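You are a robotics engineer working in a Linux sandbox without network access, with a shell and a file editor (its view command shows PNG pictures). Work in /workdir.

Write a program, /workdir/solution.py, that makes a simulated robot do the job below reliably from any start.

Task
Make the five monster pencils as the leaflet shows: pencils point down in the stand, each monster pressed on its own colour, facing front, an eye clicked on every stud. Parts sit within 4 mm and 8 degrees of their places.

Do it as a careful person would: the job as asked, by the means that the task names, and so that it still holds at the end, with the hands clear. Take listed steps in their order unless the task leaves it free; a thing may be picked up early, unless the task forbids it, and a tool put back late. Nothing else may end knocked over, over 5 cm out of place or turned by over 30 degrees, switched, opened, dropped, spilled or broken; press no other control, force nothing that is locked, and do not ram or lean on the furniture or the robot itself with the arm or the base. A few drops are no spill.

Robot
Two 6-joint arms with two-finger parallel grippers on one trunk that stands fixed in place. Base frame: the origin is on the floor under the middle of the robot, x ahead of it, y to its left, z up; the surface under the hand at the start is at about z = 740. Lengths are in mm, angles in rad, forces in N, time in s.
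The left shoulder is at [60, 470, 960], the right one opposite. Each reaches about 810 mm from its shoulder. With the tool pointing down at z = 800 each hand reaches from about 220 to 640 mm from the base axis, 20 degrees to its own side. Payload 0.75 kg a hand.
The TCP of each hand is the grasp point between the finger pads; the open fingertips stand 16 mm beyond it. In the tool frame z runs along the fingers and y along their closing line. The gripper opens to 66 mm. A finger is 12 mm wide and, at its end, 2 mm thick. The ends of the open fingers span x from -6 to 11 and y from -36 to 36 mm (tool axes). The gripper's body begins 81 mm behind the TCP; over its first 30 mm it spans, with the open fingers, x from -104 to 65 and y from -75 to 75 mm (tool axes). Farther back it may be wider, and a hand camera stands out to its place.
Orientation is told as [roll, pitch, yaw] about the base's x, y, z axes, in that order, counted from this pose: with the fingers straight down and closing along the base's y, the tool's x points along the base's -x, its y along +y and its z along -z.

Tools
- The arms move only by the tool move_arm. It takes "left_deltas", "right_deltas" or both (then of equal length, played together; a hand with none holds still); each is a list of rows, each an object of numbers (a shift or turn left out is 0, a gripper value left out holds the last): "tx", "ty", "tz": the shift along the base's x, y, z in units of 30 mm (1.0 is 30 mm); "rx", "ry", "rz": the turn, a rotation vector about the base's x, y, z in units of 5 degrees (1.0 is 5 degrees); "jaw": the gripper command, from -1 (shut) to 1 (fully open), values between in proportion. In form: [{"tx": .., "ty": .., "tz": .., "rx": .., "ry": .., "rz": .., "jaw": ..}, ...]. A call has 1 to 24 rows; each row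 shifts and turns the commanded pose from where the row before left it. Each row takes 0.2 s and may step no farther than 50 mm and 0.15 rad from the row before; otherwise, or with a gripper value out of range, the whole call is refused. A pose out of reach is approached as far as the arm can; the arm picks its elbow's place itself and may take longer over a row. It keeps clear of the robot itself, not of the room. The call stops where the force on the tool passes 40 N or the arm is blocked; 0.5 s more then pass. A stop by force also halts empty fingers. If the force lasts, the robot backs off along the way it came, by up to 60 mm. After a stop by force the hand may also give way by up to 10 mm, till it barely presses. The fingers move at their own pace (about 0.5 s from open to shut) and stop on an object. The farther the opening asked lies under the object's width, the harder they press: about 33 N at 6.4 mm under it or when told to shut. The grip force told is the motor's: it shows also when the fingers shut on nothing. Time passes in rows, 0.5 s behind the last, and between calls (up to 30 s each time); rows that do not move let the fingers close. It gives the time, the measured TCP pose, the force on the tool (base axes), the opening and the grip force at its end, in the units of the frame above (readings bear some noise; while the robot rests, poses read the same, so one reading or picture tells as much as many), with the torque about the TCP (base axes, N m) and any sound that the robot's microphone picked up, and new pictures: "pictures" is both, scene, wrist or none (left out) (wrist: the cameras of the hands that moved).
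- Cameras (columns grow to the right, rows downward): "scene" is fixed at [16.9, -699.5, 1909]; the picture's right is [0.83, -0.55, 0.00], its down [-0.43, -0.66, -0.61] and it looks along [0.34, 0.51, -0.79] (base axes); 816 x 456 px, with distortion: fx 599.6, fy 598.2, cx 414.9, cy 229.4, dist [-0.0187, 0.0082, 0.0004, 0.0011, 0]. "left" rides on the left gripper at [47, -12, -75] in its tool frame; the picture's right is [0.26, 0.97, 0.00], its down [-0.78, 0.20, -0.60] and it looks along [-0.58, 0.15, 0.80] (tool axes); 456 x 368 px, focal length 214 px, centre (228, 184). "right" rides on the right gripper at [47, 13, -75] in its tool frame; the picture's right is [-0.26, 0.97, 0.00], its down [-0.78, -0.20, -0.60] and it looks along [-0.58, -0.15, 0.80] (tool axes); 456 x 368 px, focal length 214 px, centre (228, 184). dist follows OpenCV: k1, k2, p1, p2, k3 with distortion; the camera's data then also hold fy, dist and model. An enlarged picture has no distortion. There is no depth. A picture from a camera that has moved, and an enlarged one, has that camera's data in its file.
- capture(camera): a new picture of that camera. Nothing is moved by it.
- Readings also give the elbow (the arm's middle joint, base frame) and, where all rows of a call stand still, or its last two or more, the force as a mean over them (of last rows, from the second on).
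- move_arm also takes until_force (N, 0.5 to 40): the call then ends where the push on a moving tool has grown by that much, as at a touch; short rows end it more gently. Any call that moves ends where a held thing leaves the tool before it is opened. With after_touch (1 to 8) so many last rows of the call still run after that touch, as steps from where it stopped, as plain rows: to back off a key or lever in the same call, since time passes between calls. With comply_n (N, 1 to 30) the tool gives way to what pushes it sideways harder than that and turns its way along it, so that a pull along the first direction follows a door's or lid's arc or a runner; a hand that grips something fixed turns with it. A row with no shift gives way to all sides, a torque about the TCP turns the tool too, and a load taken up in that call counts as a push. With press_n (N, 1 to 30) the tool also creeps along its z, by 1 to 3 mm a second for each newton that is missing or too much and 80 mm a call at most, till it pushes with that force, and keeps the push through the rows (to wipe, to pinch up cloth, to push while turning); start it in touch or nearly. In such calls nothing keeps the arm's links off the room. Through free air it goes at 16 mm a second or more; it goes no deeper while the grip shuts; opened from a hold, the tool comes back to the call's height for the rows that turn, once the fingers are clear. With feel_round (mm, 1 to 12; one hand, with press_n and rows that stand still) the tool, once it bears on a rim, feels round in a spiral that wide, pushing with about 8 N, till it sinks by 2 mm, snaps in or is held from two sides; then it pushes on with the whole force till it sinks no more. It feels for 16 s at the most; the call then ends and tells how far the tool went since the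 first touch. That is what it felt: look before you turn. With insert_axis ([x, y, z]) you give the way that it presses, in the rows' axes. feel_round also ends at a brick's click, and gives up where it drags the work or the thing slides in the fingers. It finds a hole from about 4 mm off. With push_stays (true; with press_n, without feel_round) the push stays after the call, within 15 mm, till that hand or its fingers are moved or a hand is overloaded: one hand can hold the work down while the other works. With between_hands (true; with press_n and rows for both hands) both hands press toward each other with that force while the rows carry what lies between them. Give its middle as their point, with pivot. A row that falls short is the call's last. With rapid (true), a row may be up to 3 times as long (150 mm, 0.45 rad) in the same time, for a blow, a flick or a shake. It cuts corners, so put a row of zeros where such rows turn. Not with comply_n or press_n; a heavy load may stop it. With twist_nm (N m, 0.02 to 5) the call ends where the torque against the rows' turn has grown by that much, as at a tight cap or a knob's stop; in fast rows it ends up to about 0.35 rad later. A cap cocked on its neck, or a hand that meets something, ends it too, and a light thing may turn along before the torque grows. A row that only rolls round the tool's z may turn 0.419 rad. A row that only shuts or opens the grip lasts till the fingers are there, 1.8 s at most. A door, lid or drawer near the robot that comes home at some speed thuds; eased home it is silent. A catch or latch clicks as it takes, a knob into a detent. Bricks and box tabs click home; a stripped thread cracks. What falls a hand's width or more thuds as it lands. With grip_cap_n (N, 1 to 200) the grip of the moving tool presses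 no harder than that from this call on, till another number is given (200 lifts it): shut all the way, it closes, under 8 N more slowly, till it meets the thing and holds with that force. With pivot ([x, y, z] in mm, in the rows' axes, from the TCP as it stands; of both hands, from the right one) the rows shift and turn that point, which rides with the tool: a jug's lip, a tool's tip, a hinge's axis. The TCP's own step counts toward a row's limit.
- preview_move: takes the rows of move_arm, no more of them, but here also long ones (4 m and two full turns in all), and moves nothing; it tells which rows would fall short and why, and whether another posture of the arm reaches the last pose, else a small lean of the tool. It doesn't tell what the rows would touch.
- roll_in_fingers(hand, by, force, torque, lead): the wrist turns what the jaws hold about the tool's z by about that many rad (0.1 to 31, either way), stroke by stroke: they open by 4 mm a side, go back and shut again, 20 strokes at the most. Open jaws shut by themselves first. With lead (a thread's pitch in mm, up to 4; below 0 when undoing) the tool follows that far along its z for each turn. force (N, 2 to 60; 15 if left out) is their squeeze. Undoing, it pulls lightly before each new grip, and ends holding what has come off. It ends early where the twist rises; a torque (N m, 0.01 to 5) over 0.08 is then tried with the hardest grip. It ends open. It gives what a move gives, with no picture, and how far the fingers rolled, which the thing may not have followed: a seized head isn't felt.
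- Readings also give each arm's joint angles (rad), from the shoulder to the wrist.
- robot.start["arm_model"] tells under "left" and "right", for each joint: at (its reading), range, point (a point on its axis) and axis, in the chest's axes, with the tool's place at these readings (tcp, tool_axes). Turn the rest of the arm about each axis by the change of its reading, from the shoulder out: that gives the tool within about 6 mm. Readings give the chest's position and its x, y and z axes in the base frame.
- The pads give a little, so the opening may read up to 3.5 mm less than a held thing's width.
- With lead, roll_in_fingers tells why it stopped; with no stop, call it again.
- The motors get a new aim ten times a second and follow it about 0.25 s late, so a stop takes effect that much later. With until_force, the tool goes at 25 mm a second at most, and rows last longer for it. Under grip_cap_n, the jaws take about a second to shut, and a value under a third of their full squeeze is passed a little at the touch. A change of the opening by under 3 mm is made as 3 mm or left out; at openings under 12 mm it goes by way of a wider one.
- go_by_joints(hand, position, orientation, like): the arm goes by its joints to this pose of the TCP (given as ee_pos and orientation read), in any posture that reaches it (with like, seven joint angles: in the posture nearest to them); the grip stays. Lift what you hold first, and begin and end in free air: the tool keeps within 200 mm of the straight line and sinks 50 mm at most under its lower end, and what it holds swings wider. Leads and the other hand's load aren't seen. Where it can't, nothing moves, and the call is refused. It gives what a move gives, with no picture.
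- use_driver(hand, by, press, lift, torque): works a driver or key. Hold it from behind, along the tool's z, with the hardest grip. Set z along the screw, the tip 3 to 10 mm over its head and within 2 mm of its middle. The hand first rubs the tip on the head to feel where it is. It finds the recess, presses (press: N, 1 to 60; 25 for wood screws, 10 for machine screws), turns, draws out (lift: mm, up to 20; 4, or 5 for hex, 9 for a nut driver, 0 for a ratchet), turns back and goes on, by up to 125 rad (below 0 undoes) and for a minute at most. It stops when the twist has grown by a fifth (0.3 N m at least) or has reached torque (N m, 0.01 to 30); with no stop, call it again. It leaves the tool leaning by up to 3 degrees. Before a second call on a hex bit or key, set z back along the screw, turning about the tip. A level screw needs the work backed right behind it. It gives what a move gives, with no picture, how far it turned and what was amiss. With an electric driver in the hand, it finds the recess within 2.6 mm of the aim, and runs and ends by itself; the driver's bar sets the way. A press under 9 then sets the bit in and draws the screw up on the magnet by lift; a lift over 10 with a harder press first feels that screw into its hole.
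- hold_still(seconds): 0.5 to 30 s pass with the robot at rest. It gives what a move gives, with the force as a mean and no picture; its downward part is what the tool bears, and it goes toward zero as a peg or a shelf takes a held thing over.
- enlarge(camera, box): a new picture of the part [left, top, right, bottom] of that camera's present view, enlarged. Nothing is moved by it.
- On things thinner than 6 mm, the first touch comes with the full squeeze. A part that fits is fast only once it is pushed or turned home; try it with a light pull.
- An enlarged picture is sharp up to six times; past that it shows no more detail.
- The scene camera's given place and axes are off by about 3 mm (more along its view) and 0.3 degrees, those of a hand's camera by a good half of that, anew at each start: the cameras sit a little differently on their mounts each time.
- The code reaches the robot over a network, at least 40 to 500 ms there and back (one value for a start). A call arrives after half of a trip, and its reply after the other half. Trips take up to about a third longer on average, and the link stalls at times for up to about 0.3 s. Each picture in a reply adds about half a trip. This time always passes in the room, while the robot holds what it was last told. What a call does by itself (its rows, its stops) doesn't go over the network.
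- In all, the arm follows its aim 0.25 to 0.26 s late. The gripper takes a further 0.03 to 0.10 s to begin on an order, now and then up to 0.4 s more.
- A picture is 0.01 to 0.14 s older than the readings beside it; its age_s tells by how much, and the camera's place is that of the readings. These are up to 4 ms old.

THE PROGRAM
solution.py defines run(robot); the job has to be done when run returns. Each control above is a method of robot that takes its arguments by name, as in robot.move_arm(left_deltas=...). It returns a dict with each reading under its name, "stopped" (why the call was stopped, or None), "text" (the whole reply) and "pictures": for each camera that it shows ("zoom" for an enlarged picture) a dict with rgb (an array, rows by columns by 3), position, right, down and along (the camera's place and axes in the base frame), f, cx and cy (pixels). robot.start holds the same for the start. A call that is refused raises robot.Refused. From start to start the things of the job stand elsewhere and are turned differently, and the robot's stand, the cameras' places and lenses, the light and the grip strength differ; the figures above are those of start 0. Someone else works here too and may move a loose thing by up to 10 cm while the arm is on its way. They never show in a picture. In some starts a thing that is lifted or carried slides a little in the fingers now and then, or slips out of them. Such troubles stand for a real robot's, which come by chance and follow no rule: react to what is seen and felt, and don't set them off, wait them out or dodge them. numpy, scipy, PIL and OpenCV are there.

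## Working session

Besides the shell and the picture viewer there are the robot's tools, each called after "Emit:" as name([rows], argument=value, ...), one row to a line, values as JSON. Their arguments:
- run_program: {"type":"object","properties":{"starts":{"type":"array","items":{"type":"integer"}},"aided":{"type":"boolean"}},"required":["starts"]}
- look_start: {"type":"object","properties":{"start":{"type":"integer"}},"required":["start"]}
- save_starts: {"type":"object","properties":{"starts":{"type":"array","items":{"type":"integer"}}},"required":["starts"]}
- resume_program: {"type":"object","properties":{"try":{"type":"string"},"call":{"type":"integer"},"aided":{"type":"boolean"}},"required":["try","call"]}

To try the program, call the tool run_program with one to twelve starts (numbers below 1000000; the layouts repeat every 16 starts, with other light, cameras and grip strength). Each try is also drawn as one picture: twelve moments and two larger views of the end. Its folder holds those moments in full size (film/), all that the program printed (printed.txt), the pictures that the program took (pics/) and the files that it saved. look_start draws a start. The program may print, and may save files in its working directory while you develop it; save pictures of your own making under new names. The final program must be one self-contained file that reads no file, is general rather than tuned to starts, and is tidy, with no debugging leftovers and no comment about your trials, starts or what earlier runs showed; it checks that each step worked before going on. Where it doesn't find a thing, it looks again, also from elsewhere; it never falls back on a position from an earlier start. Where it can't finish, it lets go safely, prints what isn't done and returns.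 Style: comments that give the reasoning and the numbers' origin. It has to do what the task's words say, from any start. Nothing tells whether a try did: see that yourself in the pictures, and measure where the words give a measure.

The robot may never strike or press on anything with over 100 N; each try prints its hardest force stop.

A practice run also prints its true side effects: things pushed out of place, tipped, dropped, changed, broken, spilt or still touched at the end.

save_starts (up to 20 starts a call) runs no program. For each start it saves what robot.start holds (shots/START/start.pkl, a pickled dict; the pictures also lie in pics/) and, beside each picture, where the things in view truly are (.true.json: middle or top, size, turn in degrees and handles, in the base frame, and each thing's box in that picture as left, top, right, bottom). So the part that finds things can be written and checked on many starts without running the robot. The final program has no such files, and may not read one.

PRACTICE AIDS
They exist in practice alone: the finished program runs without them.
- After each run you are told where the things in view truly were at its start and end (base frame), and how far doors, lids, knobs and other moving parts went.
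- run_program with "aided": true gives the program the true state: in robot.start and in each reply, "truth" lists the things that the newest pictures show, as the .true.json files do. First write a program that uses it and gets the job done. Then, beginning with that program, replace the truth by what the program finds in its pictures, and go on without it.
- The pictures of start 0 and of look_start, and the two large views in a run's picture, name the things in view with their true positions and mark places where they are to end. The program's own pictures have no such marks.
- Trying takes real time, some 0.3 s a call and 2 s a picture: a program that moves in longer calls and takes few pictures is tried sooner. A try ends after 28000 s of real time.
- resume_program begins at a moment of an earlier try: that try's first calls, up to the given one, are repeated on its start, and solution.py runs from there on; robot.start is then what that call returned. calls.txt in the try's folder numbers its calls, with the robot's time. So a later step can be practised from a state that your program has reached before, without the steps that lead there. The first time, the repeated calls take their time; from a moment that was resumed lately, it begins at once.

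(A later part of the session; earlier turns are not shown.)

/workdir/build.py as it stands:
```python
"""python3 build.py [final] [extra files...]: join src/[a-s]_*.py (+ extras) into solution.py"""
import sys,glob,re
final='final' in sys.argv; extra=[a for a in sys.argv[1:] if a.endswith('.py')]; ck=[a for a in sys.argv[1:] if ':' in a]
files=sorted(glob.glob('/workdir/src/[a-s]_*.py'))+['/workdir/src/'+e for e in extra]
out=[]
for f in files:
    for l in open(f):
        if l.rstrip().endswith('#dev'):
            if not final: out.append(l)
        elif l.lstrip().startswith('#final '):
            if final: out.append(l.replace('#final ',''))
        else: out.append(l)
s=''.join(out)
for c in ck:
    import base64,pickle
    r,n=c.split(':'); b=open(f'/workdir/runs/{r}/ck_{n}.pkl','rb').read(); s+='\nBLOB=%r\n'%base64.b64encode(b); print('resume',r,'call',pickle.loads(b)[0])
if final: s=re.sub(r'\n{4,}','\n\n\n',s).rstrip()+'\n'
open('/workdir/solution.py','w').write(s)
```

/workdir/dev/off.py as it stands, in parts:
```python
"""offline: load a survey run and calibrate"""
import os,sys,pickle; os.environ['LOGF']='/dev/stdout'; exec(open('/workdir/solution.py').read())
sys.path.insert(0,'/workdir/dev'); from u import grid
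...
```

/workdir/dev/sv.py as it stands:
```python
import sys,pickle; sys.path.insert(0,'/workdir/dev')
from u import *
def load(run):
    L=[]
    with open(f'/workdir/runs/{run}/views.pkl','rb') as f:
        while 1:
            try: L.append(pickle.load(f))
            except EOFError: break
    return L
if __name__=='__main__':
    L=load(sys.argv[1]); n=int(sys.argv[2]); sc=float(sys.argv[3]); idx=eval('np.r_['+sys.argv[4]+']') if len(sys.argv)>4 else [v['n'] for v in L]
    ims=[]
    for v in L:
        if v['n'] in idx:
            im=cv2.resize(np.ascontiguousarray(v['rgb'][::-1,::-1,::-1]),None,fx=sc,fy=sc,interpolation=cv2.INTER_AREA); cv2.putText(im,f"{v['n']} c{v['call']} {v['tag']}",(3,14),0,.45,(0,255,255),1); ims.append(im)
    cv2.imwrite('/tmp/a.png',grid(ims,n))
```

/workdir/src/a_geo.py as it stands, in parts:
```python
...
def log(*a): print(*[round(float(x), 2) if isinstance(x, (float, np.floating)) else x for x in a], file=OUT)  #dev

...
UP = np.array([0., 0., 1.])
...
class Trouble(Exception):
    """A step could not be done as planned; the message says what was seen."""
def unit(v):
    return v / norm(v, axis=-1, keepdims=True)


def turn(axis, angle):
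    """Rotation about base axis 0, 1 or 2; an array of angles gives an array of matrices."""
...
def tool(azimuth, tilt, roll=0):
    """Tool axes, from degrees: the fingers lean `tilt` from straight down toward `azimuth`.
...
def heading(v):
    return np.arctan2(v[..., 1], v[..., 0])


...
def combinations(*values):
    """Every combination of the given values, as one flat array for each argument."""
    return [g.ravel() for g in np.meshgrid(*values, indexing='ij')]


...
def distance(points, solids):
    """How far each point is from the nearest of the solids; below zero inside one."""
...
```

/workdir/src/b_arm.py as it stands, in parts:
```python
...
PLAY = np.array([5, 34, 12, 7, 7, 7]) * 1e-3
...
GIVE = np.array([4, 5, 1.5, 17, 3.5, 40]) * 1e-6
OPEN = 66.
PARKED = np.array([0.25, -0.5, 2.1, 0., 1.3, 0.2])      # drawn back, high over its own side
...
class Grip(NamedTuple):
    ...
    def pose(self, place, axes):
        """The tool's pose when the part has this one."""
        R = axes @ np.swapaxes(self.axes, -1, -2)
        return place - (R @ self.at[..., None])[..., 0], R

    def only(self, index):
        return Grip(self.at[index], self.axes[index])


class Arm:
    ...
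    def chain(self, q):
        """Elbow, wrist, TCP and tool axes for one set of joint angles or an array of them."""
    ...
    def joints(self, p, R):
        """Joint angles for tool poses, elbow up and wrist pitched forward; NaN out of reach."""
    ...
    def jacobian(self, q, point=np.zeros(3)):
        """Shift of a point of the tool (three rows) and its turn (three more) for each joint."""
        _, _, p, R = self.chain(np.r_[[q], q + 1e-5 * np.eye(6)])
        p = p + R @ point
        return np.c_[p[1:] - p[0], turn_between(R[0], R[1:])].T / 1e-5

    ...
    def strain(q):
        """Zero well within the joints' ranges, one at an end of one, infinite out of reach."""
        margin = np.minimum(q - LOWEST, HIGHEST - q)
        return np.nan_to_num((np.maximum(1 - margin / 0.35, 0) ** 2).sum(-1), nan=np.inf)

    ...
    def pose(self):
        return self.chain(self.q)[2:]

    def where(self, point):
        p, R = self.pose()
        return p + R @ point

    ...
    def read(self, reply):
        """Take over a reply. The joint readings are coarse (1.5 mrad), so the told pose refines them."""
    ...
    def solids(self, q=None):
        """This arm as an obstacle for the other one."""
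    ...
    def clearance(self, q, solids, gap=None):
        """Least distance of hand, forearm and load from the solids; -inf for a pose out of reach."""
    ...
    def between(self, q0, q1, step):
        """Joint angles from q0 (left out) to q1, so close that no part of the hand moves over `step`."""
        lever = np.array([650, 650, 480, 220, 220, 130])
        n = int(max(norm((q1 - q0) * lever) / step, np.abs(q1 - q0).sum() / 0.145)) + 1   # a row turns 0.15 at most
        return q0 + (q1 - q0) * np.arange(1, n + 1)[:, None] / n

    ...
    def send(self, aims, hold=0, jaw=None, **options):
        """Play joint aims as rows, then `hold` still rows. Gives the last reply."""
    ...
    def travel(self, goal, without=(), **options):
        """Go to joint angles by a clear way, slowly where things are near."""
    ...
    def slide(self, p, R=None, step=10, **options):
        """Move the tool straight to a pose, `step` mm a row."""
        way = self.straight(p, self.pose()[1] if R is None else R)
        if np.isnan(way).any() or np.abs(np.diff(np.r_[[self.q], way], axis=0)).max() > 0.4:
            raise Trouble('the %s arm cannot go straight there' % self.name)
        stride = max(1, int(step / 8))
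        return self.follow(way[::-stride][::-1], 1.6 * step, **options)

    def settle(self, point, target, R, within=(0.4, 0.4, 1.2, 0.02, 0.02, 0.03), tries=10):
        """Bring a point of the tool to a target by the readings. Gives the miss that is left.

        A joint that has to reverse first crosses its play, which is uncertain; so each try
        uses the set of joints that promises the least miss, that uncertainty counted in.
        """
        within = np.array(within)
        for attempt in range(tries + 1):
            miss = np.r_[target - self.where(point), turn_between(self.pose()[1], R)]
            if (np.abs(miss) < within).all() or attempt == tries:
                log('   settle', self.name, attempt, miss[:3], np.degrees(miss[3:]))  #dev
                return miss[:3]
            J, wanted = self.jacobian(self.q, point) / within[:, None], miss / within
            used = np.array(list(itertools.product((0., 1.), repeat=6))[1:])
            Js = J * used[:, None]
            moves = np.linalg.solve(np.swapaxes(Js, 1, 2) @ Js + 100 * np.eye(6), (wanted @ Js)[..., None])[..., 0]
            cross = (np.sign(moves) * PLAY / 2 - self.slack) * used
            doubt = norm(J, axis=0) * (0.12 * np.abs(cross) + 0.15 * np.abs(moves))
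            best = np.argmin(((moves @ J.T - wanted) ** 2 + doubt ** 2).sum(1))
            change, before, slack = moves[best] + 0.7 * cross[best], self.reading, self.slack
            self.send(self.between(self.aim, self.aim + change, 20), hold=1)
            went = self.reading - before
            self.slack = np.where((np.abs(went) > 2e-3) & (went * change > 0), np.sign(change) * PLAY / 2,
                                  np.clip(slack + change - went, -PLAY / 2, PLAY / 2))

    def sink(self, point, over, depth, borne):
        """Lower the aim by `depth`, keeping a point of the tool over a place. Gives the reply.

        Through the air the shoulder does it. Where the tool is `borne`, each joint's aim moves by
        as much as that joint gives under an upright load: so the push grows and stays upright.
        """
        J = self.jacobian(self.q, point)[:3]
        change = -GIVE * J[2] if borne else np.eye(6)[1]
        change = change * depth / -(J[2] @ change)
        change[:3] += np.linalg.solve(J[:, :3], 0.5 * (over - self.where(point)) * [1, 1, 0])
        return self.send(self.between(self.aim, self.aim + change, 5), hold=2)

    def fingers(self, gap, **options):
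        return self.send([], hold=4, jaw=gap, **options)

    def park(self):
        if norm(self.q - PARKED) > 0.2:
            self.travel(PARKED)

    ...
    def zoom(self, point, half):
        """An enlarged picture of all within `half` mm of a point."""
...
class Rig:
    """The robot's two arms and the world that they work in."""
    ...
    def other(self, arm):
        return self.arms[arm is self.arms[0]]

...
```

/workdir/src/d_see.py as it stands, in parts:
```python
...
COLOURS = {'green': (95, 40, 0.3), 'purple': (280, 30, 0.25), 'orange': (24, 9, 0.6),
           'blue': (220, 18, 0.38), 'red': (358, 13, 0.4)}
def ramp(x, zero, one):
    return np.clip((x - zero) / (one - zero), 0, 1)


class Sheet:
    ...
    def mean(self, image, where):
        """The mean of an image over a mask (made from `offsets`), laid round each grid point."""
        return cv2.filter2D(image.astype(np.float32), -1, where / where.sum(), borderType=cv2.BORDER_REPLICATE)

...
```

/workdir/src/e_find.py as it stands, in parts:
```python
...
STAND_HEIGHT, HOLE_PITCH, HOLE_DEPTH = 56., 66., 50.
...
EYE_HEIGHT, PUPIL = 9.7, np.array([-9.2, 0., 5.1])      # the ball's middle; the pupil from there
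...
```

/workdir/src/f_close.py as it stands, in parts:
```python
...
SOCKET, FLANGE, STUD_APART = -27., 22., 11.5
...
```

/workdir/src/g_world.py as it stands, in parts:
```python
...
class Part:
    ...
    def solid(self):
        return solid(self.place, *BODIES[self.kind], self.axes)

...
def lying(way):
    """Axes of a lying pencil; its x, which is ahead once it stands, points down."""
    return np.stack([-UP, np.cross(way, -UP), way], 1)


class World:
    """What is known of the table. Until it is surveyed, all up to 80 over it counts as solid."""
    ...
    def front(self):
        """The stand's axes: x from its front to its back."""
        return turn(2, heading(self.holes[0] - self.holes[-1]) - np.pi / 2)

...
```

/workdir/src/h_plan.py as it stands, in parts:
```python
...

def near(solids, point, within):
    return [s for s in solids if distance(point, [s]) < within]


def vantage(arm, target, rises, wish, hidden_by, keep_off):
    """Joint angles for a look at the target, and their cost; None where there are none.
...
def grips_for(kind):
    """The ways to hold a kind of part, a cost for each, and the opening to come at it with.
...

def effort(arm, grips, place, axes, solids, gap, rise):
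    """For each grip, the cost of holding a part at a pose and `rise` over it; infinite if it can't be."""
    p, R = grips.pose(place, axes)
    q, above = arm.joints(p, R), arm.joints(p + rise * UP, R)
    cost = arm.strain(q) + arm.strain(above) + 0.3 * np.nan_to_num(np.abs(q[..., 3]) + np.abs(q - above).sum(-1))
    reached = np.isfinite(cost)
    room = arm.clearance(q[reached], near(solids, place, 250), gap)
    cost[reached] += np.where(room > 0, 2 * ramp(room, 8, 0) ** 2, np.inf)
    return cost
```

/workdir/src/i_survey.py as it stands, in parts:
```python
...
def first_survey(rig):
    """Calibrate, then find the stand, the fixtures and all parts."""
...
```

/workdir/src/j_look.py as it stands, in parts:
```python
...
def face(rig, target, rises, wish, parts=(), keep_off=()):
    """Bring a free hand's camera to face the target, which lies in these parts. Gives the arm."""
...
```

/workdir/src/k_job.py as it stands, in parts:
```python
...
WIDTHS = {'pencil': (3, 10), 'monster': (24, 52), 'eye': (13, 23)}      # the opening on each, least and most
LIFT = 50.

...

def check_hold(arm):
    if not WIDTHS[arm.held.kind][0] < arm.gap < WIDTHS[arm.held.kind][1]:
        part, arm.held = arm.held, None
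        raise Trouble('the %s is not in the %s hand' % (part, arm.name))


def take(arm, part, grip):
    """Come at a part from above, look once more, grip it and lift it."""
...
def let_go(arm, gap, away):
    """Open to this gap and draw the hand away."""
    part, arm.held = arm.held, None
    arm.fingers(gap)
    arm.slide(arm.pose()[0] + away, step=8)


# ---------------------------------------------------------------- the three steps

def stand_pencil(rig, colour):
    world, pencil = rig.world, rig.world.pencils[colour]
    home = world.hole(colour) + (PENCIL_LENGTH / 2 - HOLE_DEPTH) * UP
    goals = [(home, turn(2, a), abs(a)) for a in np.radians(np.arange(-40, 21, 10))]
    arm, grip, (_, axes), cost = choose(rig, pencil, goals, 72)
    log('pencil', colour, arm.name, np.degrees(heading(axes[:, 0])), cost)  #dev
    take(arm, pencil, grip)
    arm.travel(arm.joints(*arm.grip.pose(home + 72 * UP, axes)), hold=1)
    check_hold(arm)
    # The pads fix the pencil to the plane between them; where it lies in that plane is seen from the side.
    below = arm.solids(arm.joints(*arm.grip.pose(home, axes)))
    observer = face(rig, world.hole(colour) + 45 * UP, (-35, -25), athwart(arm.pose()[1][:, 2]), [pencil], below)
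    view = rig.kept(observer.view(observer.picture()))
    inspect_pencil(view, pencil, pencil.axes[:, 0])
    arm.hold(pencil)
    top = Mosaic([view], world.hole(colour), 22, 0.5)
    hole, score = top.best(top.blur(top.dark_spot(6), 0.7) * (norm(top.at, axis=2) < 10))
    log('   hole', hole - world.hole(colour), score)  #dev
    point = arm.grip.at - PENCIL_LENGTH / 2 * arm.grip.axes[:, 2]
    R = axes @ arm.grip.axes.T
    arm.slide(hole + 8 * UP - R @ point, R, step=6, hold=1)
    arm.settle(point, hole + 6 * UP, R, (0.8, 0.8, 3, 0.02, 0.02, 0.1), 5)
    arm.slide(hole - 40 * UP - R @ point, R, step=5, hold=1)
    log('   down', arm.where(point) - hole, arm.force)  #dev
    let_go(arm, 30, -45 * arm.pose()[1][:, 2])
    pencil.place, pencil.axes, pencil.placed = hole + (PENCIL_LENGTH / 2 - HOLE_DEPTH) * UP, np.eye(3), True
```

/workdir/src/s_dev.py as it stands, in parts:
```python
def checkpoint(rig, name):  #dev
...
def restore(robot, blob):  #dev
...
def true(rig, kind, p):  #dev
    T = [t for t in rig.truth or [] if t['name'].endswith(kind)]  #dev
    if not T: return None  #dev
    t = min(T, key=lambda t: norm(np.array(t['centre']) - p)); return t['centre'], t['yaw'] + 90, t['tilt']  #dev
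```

Emit:
resume_program(try="023_start0", call=224, aided=true)

```text
start 0: the program ran to its end; ended at 1020 s after 112 calls; force stops 0; side effects: mp monster orange is still touched; mp pencil orange is still touched; picture: runs/025_start0/film.png
truly, at the start (base frame, mm): class pencil middle [507.0, 347.0, 767.0], turned -90.0 degrees; class pencil middle [507.0, 233.0, 767.0], turned -90.0 degrees; class pencil middle [507.0, 385.0, 767.0], turned -90.0 degrees; class pencil middle [507.0, 309.0, 767.0], turned -90.0 degrees; class pencil middle [507.0, 271.0, 767.0], turned -90.0 degrees; knitted monster middle [530.0, -242.0, 792.0], turned -81.0 degrees; snap-on eye middle [442.0, -101.0, 758.0], turned -98.0 degrees; knitted monster middle [615.0, -205.0, 792.0], turned -90.0 degrees; snap-on eye middle [432.0, -172.0, 758.0], turned -107.0 degrees; snap-on eye middle [432.0, -223.0, 758.0], turned -126.0 degrees; knitted monster middle [530.0, -317.0, 792.0], turned -93.0 degrees; snap-on eye middle [432.0, -276.0, 758.0], turned -97.0 degrees; snap-on eye middle [377.0, -145.0, 758.0], turned -126.0 degrees; knitted monster middle [615.0, -355.0, 792.0], turned -104.0 degrees; snap-on eye middle [377.0, -199.0, 758.0], turned -50.0 degrees; knitted monster middle [615.0, -280.0, 792.0], turned -85.0 degrees
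truly, at the end (base frame, mm): class pencil middle [519.0, 153.0, 844.0], turned -91.0 degrees; class pencil middle [520.0, 89.0, 844.0], turned -60.0 degrees; class pencil middle [516.0, 15.0, 843.0], turned -89.0 degrees; class pencil middle [519.0, -43.0, 844.0], turned -121.0 degrees; class pencil middle [519.0, -109.0, 844.0], turned -121.0 degrees; knitted monster middle [529.0, -242.0, 792.0], turned -81.0 degrees; knitted monster middle [614.0, -205.0, 792.0], turned -90.0 degrees; snap-on eye middle [431.0, -223.0, 758.0], turned -126.0 degrees; knitted monster middle [523.0, 21.0, 933.0], turned -94.0 degrees; snap-on eye middle [431.0, -276.0, 758.0], turned -97.0 degrees; knitted monster middle [614.0, -355.0, 792.0], turned -104.0 degrees; knitted monster middle [614.0, -280.0, 792.0], turned -85.0 degrees; snap-on eye middle [376.0, -250.0, 758.0], turned -111.0 degrees; snap-on eye middle [376.0, -302.0, 758.0], turned -95.0 degrees; monster pencil stand middle [524.0, 19.0, 779.0], turned -90.0 degrees; monster project board middle [494.0, 20.0, 766.0], turned -90.0 degrees
```

```bash
cd /workdir; cat runs/025_start0/o.txt | cut -c1-200
```

```text
  face right [ 518. -313.  811.] 0.45
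  travel left [ 308.1  406.6 1049.2] 1 room 25.41
  travel right [ 521.7 -331.6  854.4] 0 room 25.36
  face right [ 518. -313.  789.] 0.38
  travel right [ 462.2 -327.8  795.6] 1 room 26.79
   monster [ 526.9 -314.1  791.1] 0.28 scores 0.59 0.52 0.11 miss 0.04
right 1.09 [[-0.1 -1.   0.1]
 [-0.7  0.1  0.7]
 [-0.7  0.  -0.7]]
  travel right [ 526.6 -316.4  847.2] 1 room 24.43
   settle right 0 [ 0.1 -0.4 -1.6] [-0.4 -0.2 -0.2]
   settle right 1 [0.1 0.3 0.5] [-0.   0.3  0.3]
   gripped orange monster 30.6 [-0.7  0.  -0.5]
  travel right [521.7  21.  974.2] 2 room 17.71
   settle right 0 [-0.4 -0.3 -1.3] [-0.1 -1.  -0.9]
  face left [522.2  23.7 934.6] 4.5
  travel left [439.4 281.6 835.9] 0 room 25.44
   view [ 0.3 -0.9  0.3] 376.73 0.81 0.22
  face left [522.8  23.6 934.6] 6.17
  travel left [638.  263.2 808.8] 1 room 26.58
   view [-0.3 -0.9  0.4] 378.27 0.91 0.2
   top [517.   27.1 929.1] 0.25 socket [524.8  17.7 943.2] [ 0.6 -5.4  3.9] 1.41
   settle right 10 [0.1 0.2 0.9] [-0.2 -1.7 -2.5]
  face left [516.6  29.7 929.7] 2.1
  travel left [509.6 150.3 884.9] 2 room 19.04
   view [ 0.2 -0.9  0.4] 223.95 0.61 0.4
  face left [516.3  30.5 929. ] 3.39
  travel left [597.2 118.  863.1] 2 room 20.12
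   view [-0.5 -0.8  0.4] 223.98 0.6 0.37
   top [516.7  30.1 918.7] 0.17 socket [514.2  41.9 921.9] [-0.7  7.7 -5.7] 3.19
CHECKPOINT over 274
   settle right 10 [ 0.5 -0.6  0.4] [ 0.6 -1.6 -2.7]
0 [-1.3 -0.4  4. ] [-5.9 -4.7 -1.3] ([522.0, 19.0, 957.0], -3.0, 2) ([523.0, 18.0, 842.0], 28.0, 3)
1 [-0.8 -0.6  4.7] [-19.2 -15.4  -4.5] ([522.0, 19.0, 958.0], -3.0, 2) ([524.0, 18.0, 842.0], 28.0, 2)
2 [-0.2  0.2  8.4] [-22.9 -17.8  -4.7] ([522.0, 20.0, 961.0], -3.0, 1) ([524.0, 18.0, 842.0], 28.0, 2)
3 [0.4 0.3 8.4] [-10.7  -8.4  -0.3] ([523.0, 20.0, 961.0], -3.0, 1) ([524.0, 18.0, 842.0], 28.0, 2)
4 [ 1.  -0.   7.1] [-7.5 -5.8  0.9] ([523.0, 20.0, 960.0], -3.0, 1) ([524.0, 18.0, 842.0], 28.0, 2)
5 [-0.1  0.1  8.4] [-28.7 -22.   -4.2] ([523.0, 20.0, 962.0], -2.0, 1) ([524.0, 18.0, 842.0], 28.0, 2)
6 [ 0.6 -0.3  6.5] [-9.5 -7.8  1.4] ([523.0, 20.0, 960.0], -2.0, 1) ([524.0, 18.0, 842.0], 28.0, 2)
7 [ 0.5 -0.3  3.6] [-6.7 -5.6  3.6] ([523.0, 19.0, 957.0], -3.0, 2) ([523.0, 18.0, 842.0], 28.0, 2)
8 [ 1.  -0.4  3.1] [-6.7 -5.6  3.8] ([524.0, 19.0, 956.0], -3.0, 2) ([524.0, 18.0, 842.0], 27.0, 2)
9 [-0.4 -1.   3.3] [-17.  -13.5   2.1] ([522.0, 19.0, 956.0], -3.0, 2) ([523.0, 18.0, 842.0], 27.0, 3)
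10 [ 0.3 -0.4  3.2] [-26.3 -20.7  -0.1] ([523.0, 20.0, 956.0], -3.0, 2) ([523.0, 18.0, 842.0], 27.0, 3)
11 [1.  0.8 3.1] [-13.  -10.8   4.8] ([524.0, 21.0, 956.0], -3.0, 2) ([523.0, 19.0, 842.0], 26.0, 2)
12 [0.4 2.2 2.6] [-0.  -0.7 10.8] ([523.0, 22.0, 956.0], -3.0, 2) ([523.0, 19.0, 842.0], 26.0, 3)
13 [-1.1  1.1  2.6] [-21.1 -16.9   4.6] ([522.0, 21.0, 956.0], -3.0, 2) ([523.0, 19.0, 842.0], 25.0, 3)
14 [-0.9  1.5  2.6] [-2.7 -2.3 11.7] ([522.0, 21.0, 956.0], -3.0, 2) ([523.0, 19.0, 842.0], 25.0, 3)
15 [-0.7  1.5  2.5] [-3.5 -3.1 12.2] ([522.0, 21.0, 956.0], -3.0, 2) ([522.0, 19.0, 842.0], 24.0, 3)
16 [-1.  -0.3  2.5] [-21.  -16.3   6.8] ([522.0, 19.0, 956.0], -3.0, 2) ([522.0, 18.0, 842.0], 23.0, 4)
17 [-0.3 -0.3  2.5] [-10.2  -8.4  10.8] ([523.0, 19.0, 956.0], -3.0, 2) ([523.0, 18.0, 842.0], 22.0, 4)
18 [ 0.3 -0.8  2.6] [-19.5 -15.4   9. ] ([523.0, 19.0, 956.0], -3.0, 2) ([523.0, 18.0, 842.0], 21.0, 3)
19 [ 1.6 -0.4  2.4] [-12.7 -10.6  12.5] ([524.0, 20.0, 956.0], -3.0, 2) ([523.0, 18.0, 842.0], 20.0, 3)
20 [ 2.1 -0.4  2.4] [-1.7 -2.3 17.2] ([524.0, 19.0, 956.0], -4.0, 2) ([523.0, 18.0, 842.0], 19.0, 3)
21 [ 1.6 -0.8  2.3] [-2.  -2.6 17.9] ([524.0, 19.0, 956.0], -3.0, 2) ([523.0, 17.0, 842.0], 19.0, 4)
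22 [ 0.6 -1.1  2.1] [-17.2 -14.3  14.6] ([523.0, 19.0, 955.0], -3.0, 2) ([522.0, 17.0, 842.0], 18.0, 4)
23 [ 0.8 -0.8  2. ] [-10.4  -9.6  17.1] ([523.0, 19.0, 955.0], -3.0, 2) ([522.0, 17.0, 842.0], 17.0, 4)
24 [ 0.5 -0.7  2. ] [-18.3 -15.5  15.4] ([523.0, 19.0, 955.0], -4.0, 2) ([522.0, 17.0, 842.0], 16.0, 4)
25 [-0.2 -0.6  1.5] [-24.9 -20.   13.3] ([522.0, 19.0, 955.0], -3.0, 2) ([521.0, 17.0, 842.0], 14.0, 5)
26 [ 0.1 -1.1 -0.3] [-11.8 -10.8  17.1] ([523.0, 19.0, 953.0], -3.0, 2) ([520.0, 16.0, 841.0], 11.0, 7)
27 [ -1.6  -1.6 -19.3] [-16.7 -14.1  13.2] ([522.0, 19.0, 934.0], -3.0, 4) ([515.0, 16.0, 843.0], 0.0, 10)
28 [ -1.4  -0.  -19.1] [-22.3 -16.9   8.8] ([522.0, 21.0, 934.0], -3.0, 4) ([515.0, 16.0, 843.0], 0.0, 10)
29 [ -1.2   0.  -19.3] [-20.9 -15.1  10.1] ([522.0, 21.0, 934.0], -3.0, 4) ([515.0, 16.0, 843.0], 1.0, 10)
30 [  0.2   0.5 -19.6] [-1.  -0.5 16.8] ([523.0, 21.0, 934.0], -4.0, 4) ([516.0, 16.0, 843.0], 0.0, 9)
31 [ -0.4  -0.  -19.7] [-22.2 -15.9  10.9] ([523.0, 21.0, 934.0], -4.0, 4) ([515.0, 16.0, 843.0], 1.0, 9)
32 [  0.2   0.1 -19.8] [-5.9 -4.2 16.6] ([523.0, 21.0, 934.0], -4.0, 4) ([516.0, 16.0, 843.0], 1.0, 9)
33 [  0.7   0.3 -20.1] [-7.5 -5.1 17.6] ([524.0, 21.0, 933.0], -4.0, 4) ([516.0, 16.0, 843.0], 1.0, 9)
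34 [  0.8   0.3 -20.2] [-8.8 -6.4 18. ] ([524.0, 21.0, 933.0], -4.0, 4) ([516.0, 16.0, 843.0], 1.0, 9)
35 [ -1.1  -0.5 -20.1] [-9.  -5.4 18.2] ([522.0, 21.0, 933.0], -4.0, 4) ([515.0, 16.0, 843.0], 1.0, 10)
36 [ -1.1  -0.3 -20.2] [-13.8  -9.9  17.9] ([522.0, 21.0, 933.0], -4.0, 4) ([515.0, 15.0, 843.0], 1.0, 10)
37 [ -0.1   0.1 -20.3] [-17.8 -12.7  17.6] ([523.0, 21.0, 933.0], -4.0, 4) ([515.0, 16.0, 843.0], 1.0, 9)
38 [  0.3   0.2 -20.5] [-8.3 -6.  21.2] ([523.0, 21.0, 933.0], -4.0, 4) ([516.0, 16.0, 843.0], 1.0, 9)
39 [  0.3   0.1 -20.7] [-5.1 -2.9 23.6] ([523.0, 21.0, 933.0], -4.0, 4) ([516.0, 16.0, 843.0], 1.0, 9)
```

```bash
cd /workdir; python3 dev/sv.py 025_start0 5 0.8 '1:11'
```

```text
(no output)
```

View /tmp/a.png

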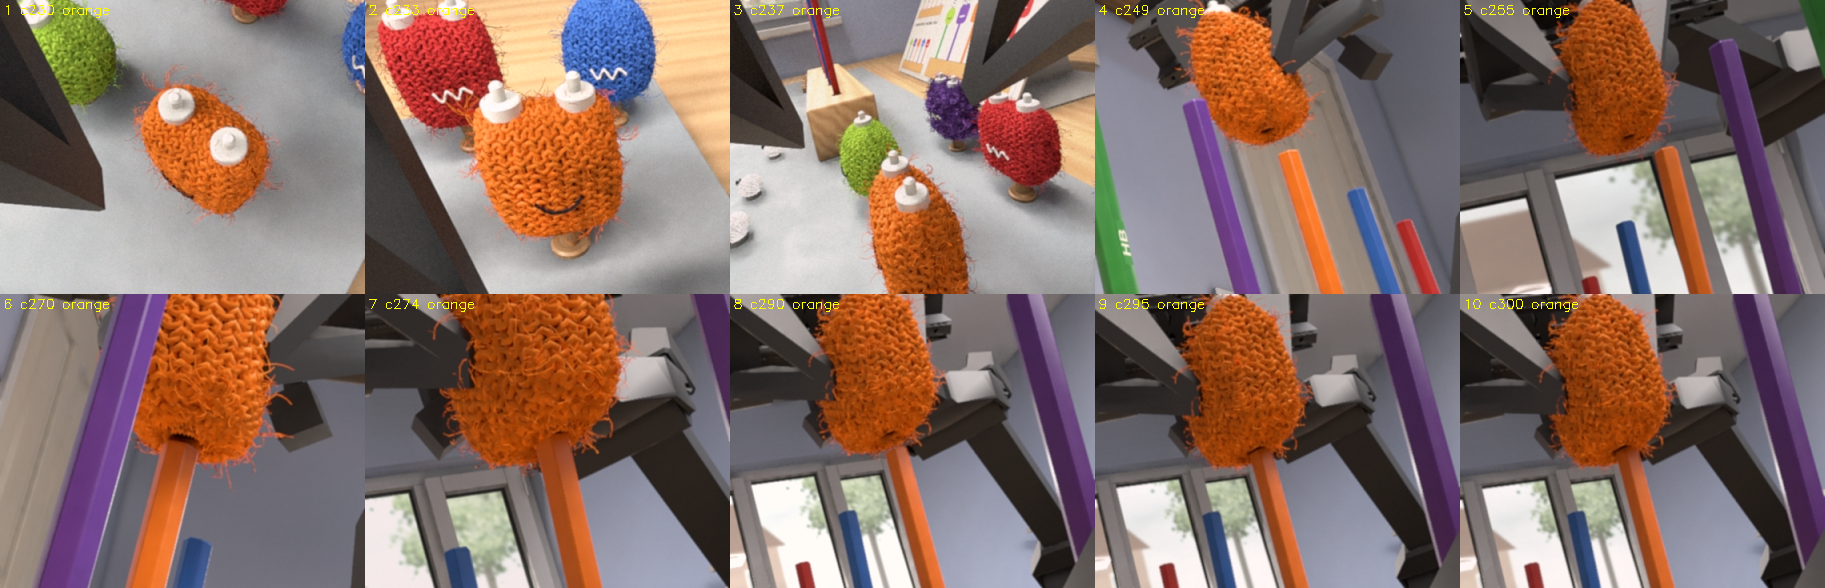

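```bash
cd /workdir; python3 build.py t_2.py; cat > /tmp/t.py <<'E'
exec(open('/workdir/dev/off.py').read())
import base64
class Rb: start={}
def ck(r,n): return restore(Rb,base64.b64encode(open(f'/workdir/runs/{r}/ck_{n}.pkl','rb').read()))
rig=ck('023_start7','pencils'); w=rig.world; L,R=rig.arms
for p in w.pencils.values(): w.fixtures.append(solid(p.place+110*UP,(4,10,25),13))
for a in rig.arms: a.reading=PARKED-a.offset; a.gap=40
res=[]
for x,y,z,az,t,roll in itertools.product((280,340),(-100,-40,20),(900,960,1020),(40,70),(35,55),(-135,-90,-60,60,90,135)):
    q=R.joints(np.array([x,y,z]),tool(az,t,roll))
    if not R.strain(q)<.1 or R.clearance(q,w.solids())[0]<45: continue
    p,T=R.chain(q)[2:]; c=[]
    for gt in (30,48):
      A=T@tool(0,gt).T
      for s in (1,-1):
        want=A@unit(np.array([0,s*.5,.87])); S=w.solids()+R.solids(q); tg=p-20*A[:,2]
        rise=np.degrees(np.arcsin(want[2]))
        c.append(vantage(L,tg,(rise,),lambda d:30*(1-d@want),S,S)[1])
        if not np.isfinite(c[-1]): break
      if not np.isfinite(c[-1]): break
    res.append((np.mean(c)+.12*np.abs(q-[.7,.6,1.3,0,.8,0]).sum(),x,y,z,az,t,roll,np.round(q,2).tolist(),np.round(c,1)))
for r in sorted(res,key=lambda r:r[0])[:14]: print(*r)
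E
time python3 /tmp/t.py
```

```text
1.1243740137366673 340 20 1020 70 35 90 [1.01, 0.33, 1.37, 0.16, 0.84, 1.29] [1.  0.9 0.9 0.7]
1.1367700502164768 280 20 1020 70 35 135 [1.13, 0.24, 1.52, 0.08, 0.78, 2.23] [0.9 0.7 0.8 0.6]
1.1453928849707622 280 20 1020 70 35 90 [1.13, 0.24, 1.52, 0.08, 0.78, 1.44] [1.  0.7 0.9 0.7]
1.1716861923910014 340 -40 1020 70 35 90 [0.93, 0.17, 1.61, 0.24, 0.79, 1.16] [1.  0.9 0.9 0.7]
1.1947802189332877 280 -40 1020 70 35 135 [1.06, 0.06, 1.75, 0.14, 0.73, 2.12] [0.8 0.7 0.8 0.7]
1.1993192847906664 280 -40 1020 70 35 90 [1.06, 0.06, 1.75, 0.14, 0.73, 1.33] [1.  0.7 0.9 0.7]
1.2350546583975128 340 -100 1020 70 35 90 [0.83, 0.02, 1.8, 0.32, 0.77, 1.01] [1.1 0.9 1.  0.8]
1.261351480883987 280 -100 1020 70 35 135 [0.97, -0.1, 1.94, 0.22, 0.71, 1.98] [0.9 0.8 0.8 0.7]
1.2740804806276418 280 -100 1020 70 35 90 [0.97, -0.1, 1.94, 0.22, 0.71, 1.19] [1.  0.8 1.  0.8]
1.2780627590191291 340 20 1020 70 35 60 [1.01, 0.33, 1.37, 0.16, 0.84, 0.76] [1.5 0.9 1.1 0.8]
1.3087127780177463 340 20 1020 70 35 135 [1.01, 0.33, 1.37, 0.16, 0.84, 2.07] [0.9 1.5 0.8 0.7]
1.3150605077965707 280 20 1020 40 35 90 [1.26, 0.28, 1.45, -0.4, 0.92, 2.3] [1.  0.8 0.9 0.6]
1.3261482819289503 280 20 1020 40 55 135 [1.33, 0.19, 1.74, -1.02, 0.6, -2.6] [0.7 0.7 0.7 0.6]
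1.35199383053252 340 -40 1020 70 35 135 [0.93, 0.17, 1.61, 0.24, 0.79, 1.95] [0.8 1.6 0.8 0.7]
real	1m6.092s
user	1m3.672s
sys	0m2.520s
```

```bash
cd /workdir; python3 - <<'E'
s=open('src/h_plan.py').read()
a=s.index('def effort')
s=s[:a]+'''def effort(arm, grips, place, axes, solids, gap, rise=LIFT):
    """For each grip, the cost of holding a part at a pose and `rise` over it; infinite if it can't be.

    A nearly straight elbow and a turned forearm both make fine moves and pushes go astray.
    """
    p, R = grips.pose(place, axes)
    q, above = arm.joints(p, R), arm.joints(p + rise * UP, R)
    awkward = ramp(q[..., 2], 1.3, 0.5) ** 2 + 0.3 * (np.abs(q[..., 3]) + np.abs(q - above).sum(-1))
    cost = arm.strain(q) + arm.strain(above) + np.nan_to_num(awkward)
    reached = np.isfinite(cost)
    room = arm.clearance(q[reached], near(solids, place, 250), gap)
    cost[reached] += np.where(room > 0, 2 * ramp(room, 8, 0) ** 2, np.inf)
    return cost


def resting(world, kind, xy, angle):
    """Origin and axes of a part at rest on the mat: upright, but a pencil lying."""
    height = {'pencil': 3.5, 'monster': -SOCKET, 'eye': EYE_HEIGHT}[kind]
    return np.r_[xy, world.level + height], lying(turn(2, angle)[:, 0]) if kind == 'pencil' else turn(2, angle)


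def free_spots(world, part):
    """Places on the mat, which reaches 195 in front of the stand, with room for a hand round them."""
    x, y = combinations((-95, -120, -145), np.arange(-160, 161, 40))
    spots = world.holes[2] + np.c_[x, y, 0 * x] @ world.front().T - (STAND_HEIGHT - 20) * UP
    room = distance(spots, world.solids([part])[2:])
    return spots[room > min(45, room.max() - 8), :2]


def choose(rig, part, placing):
    """The arm and grip to take a part with; and a pose on the mat, if it has to change grips there.

    `placing(arm, grips)` gives the cost of doing the job with each grip.
    """
    world, (grips, liking, gap) = rig.world, grips_for(part.kind)
    solids = world.solids([part])
    taking = np.array([liking + effort(arm, grips, part.place, part.axes, solids, gap) for arm in rig.arms])
    doing = np.array([placing(arm, grips) for arm in rig.arms])
    plans = [(np.min(taking + doing), taking + doing, None)]
    if plans[0][0] > 4:
        useful = np.isfinite(np.minimum(taking, doing)).any(0)
        for xy, angle in itertools.product(free_spots(world, part), np.radians(np.arange(-180, 180, 30))):
            stop, there = resting(world, part.kind, xy, angle), np.full(taking.shape, np.inf)
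            there[:, useful] = [effort(arm, grips.only(useful), *stop, solids[:3], gap) for arm in rig.arms]
            plans.append((np.min(taking + there) + np.min(liking + there + doing) + 1, taking + there, stop))
    cost, costs, stop = min(plans, key=lambda plan: plan[0])
    if not np.isfinite(cost):
        raise Trouble('no hand can bring the %s to its place' % part)
    side, grip = np.unravel_index(costs.argmin(), costs.shape)
    log('  choose', part, rig.arms[side].name, 'az', np.degrees(heading(grips.axes[grip, 2])), 'tilt', np.degrees(np.arccos(-grips.axes[grip, 2, 2])), 'slant', np.degrees(grips.axes[grip, 1, 2]), 'cost', cost, plans[0][0], stop and (stop[0], np.degrees(heading(stop[1][:, 0])).round()))  #dev
    return rig.arms[side], grips.only(grip), stop


'''
s=s.replace("def near(","LIFT = 50.      # a monster's peg is 28 deep in it\n\n\ndef near(")
open('src/h_plan.py','w').write(s)
s=open('src/k_job.py').read()
a=s.index('LIFT = 50'); b=s.index('def check_hold')
s=s[:a]+'''SHOWING = np.array([1.0, 0.15, 1.6, 0.15, 0.8, 1.45])   # in the middle, the held part's underside to the other hand


'''+s[b:]
s=s.replace('''# ---------------------------------------------------------------- the three steps''','''def lower(arm, point, over, until, most):
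    """Lower a point of the tool upright to a height, or till it bears with `most` N. Gives that push."""
    arm.sink(point, over, 1.5)
    unloaded, push = arm.aim - arm.reading, 0.
    while arm.where(point)[2] > until and push < most:
        arm.sink(point, over, 2.5)
        push = arm.push(point, unloaded)
        log('    lower', arm.where(point) - over, push, arm.force)  #dev
    return push


def put_down(arm, place, axes):
    """Set the held part down on the mat and let go of it."""
    part, (p, R) = arm.held, arm.grip.pose(place, axes)
    arm.rig.other(arm).park()
    arm.travel(arm.joints(p + LIFT * UP, R), hold=1)
    check_hold(arm)
    arm.slide(p + 9 * UP, R, step=8, hold=1)
    lower(arm, arm.grip.at, arm.held.place, place[2] - 8, 2.5)
    let_go(arm, min(arm.gap + 14, OPEN), (LIFT + 10) * UP)


def show(arm, feature, half):
    """Let the other hand look at a point of the held part's underside; gives two views."""
    part = arm.held
    arm.travel(SHOWING, hold=1)
    check_hold(arm)
    target, across, views = part.place + part.axes @ feature, arm.pose()[1][:, 1], []
    for lean in (0.55, -0.55):
        wanted = unit(part.axes[:, 2] + lean * across)
        rises = np.degrees(np.arcsin(wanted[2])) + np.array([-8, 0, 8])
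        views.append(face(arm.rig, target, rises, lambda sight: 30 * (1 - sight @ wanted), [part]).zoom(target, half))
    return views


# ---------------------------------------------------------------- the three steps''')
s=s.replace("""    goals = [(home, turn(2, a), abs(a)) for a in np.radians(np.arange(-40, 21, 10))]
    arm, grip, (_, axes), cost = choose(rig, pencil, goals, 72)
    log('pencil', colour, arm.name, np.degrees(heading(axes[:, 0])), cost)  #dev
    take(arm, pencil, grip)
""","""    turns = np.radians(np.arange(-40, 21, 10))

    def costs(arm, grips):
        return np.array([effort(arm, grips, home, turn(2, a), world.solids([pencil]), 30, 72) + abs(a) for a in turns])

    arm, grip, stop = choose(rig, pencil, lambda arm, grips: costs(arm, grips).min(0))
    take(arm, pencil, grip)
    axes = turn(2, turns[costs(arm, arm.grip.only(None)).argmin()])
""")
open('src/k_job.py','w').write(s)
s=open('src/b_arm.py').read()
a=s.index('    def sink('); b=s.index('    def fingers(')
s=s[:a]+'''    def sink(self, point, over, depth):
        """Lower the aim by `depth` with the shoulder alone, so that it never crosses its play.

        Waist and wrist, which have little play, keep a point of the tool over a place.
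        """
        J, light = self.jacobian(self.q, point), [0, 3, 4]
        change = np.eye(6)[1] * depth / -J[2, 1]
        change[light] = 0.6 * np.linalg.pinv(J[:2, light]) @ (over - self.where(point))[:2]
        self.slack[1] = PLAY[1] / 2
        return self.send(self.between(self.aim, self.aim + change, 8), hold=1)

    def push(self, point, unloaded):
        """The push downward at a point of the tool, from how much more than `unloaded` the shoulder lags."""
        return (self.aim - self.reading - unloaded)[1] / (GIVE[1] * -self.jacobian(self.q, point)[2, 1])

'''+s[b:]
s=s.replace("within=(0.4, 0.4, 1.2, 0.02, 0.02, 0.03), tries=10","within=(0.4, 0.4, 1.2, 0.035, 0.035, 0.05), tries=8")
open('src/b_arm.py','w').write(s)
E
cat > src/t_3.py <<'E'
def run(robot):
    rig = Rig(robot, World()); w = rig.world; first_survey(rig); checkpoint(rig, 'survey')
    k = int(robot.start['left_ee_pos'][0] * 10) % 5
    todo = [list(w.monsters.values())[(k + j) % 5] for j in (0, 1, 2)] + sorted(w.eyes, key=lambda e: -e.place[1])[:3]
    for part in todo:
      try:
        rig.tag = str(part); log('==', part)
        (inspect_eye if part.kind == 'eye' else inspect_monster)(rig, part); log(true(rig, part.kind, part.place))
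        spots = free_spots(w, part); stop = resting(w, part.kind, spots[np.abs(spots[:, 1] - 60).argmin()], 0.)
        arm, grip, _ = choose(rig, part, lambda a, g: effort(a, g, *stop, w.solids([part]), grips_for(part.kind)[2]) - 3)
        take(arm, part, grip); arm.zoom(part.place, 40); f = (SOCKET if part.kind == 'monster' else -EYE_HEIGHT) * UP
        V = show(arm, f, 30); log('SHOW', V[0].n, (part.place + part.axes @ f).tolist(), part.axes.round(4).tolist(), arm.gap)
        arm.zoom(part.place, 40)
        put_down(arm, *stop); arm.zoom(part.place, 50); log('put', part.place, true(rig, part.kind, part.place))
      except Trouble as t:
        log('TROUBLE', t)
        if any(a.held for a in rig.arms): return
E
python3 build.py t_3.py; cat >> dev/off.py <<'E'
import base64
class Rb: start={}
def ck(r,n): return restore(Rb,base64.b64encode(open(f'/workdir/runs/{r}/ck_{n}.pkl','rb').read()))
E
cat > /tmp/t.py <<'E'
exec(open('/workdir/dev/off.py').read())
for r in ('023_start0','023_start4'):
  rig=ck(r,'pencils'); w=rig.world
  for c in COLOURS:
    m=w.monsters[c]; home=w.pencils[c].place+90*UP; turns=np.radians(np.arange(-50,51,10)); t=time.time()
    def costs(arm,g):
        E=np.array([effort(arm,g,home,turn(2,a),w.solids([m]),56,45) for a in turns]); return E+.3*E[5]+turns[:,None]**2
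    arm,g,stop=choose(rig,m,lambda a,g:costs(a,g).min(0)); print(np.degrees(turns[costs(arm,g.only(None)).argmin()]),time.time()-t)
E
python3 /tmp/t.py
```

```text
-50.0 0.9293997287750244
-50.0 0.8181431293487549
-20.0 0.11270952224731445
-10.0 0.13769221305847168
10.0 0.14456415176391602
0.0 0.2130594253540039
0.0 0.18483304977416992
-10.0 0.15580058097839355
-20.0 0.21446895599365234
-10.0 0.2627096176147461
monster right az 84.0 tilt 44.0 slant 0.0 cost 1.44 1.44 None
  choose blue monster right az 84.0 tilt 36.0 slant 0.0 cost 1.15 1.15 None
  choose red monster right az 0.0 tilt 28.0 slant 0.0 cost 0.77 0.77 None
  choose green monster left az -66.0 tilt 36.0 slant 0.0 cost 2.2 2.2 None
  choose purple monster left az -66.0 tilt 36.0 slant 0.0 cost 3.88 3.88 None
  choose orange monster right az 84.0 tilt 60.0 slant 0.0 cost 2.84 2.84 None
  choose blue monster right az 84.0 tilt 44.0 slant 0.0 cost 1.31 1.31 None
  choose red monster right az 84.0 tilt 36.0 slant 0.0 cost 1.05 1.05 None
```

```bash
cd /workdir; sed -i "s#os.environ\['LOGF'\]='/dev/stdout'; exec(open('/workdir/solution.py').read())#os.environ['LOGF']='/dev/null'; exec(open('/workdir/solution.py').read()); OUT=sys.stdout#" dev/off.py; python3 /tmp/t.py | head -8
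```

```text
  choose green monster right az 90.0 tilt 28.0 slant 0.0 cost 2.52 inf (array([427., -17., 773.]), np.float64(-60.0))
-50.0 0.9019274711608887
  choose purple monster right az 6.0 tilt 28.0 slant 0.0 cost 2.39 inf (array([377.,  63., 773.]), np.float64(30.0))
-50.0 0.7889032363891602
  choose orange monster right az 84.0 tilt 44.0 slant 0.0 cost 1.44 1.44 None
-20.0 0.10704183578491211
  choose blue monster right az 84.0 tilt 36.0 slant 0.0 cost 1.15 1.15 None
-10.0 0.1300516128540039
```

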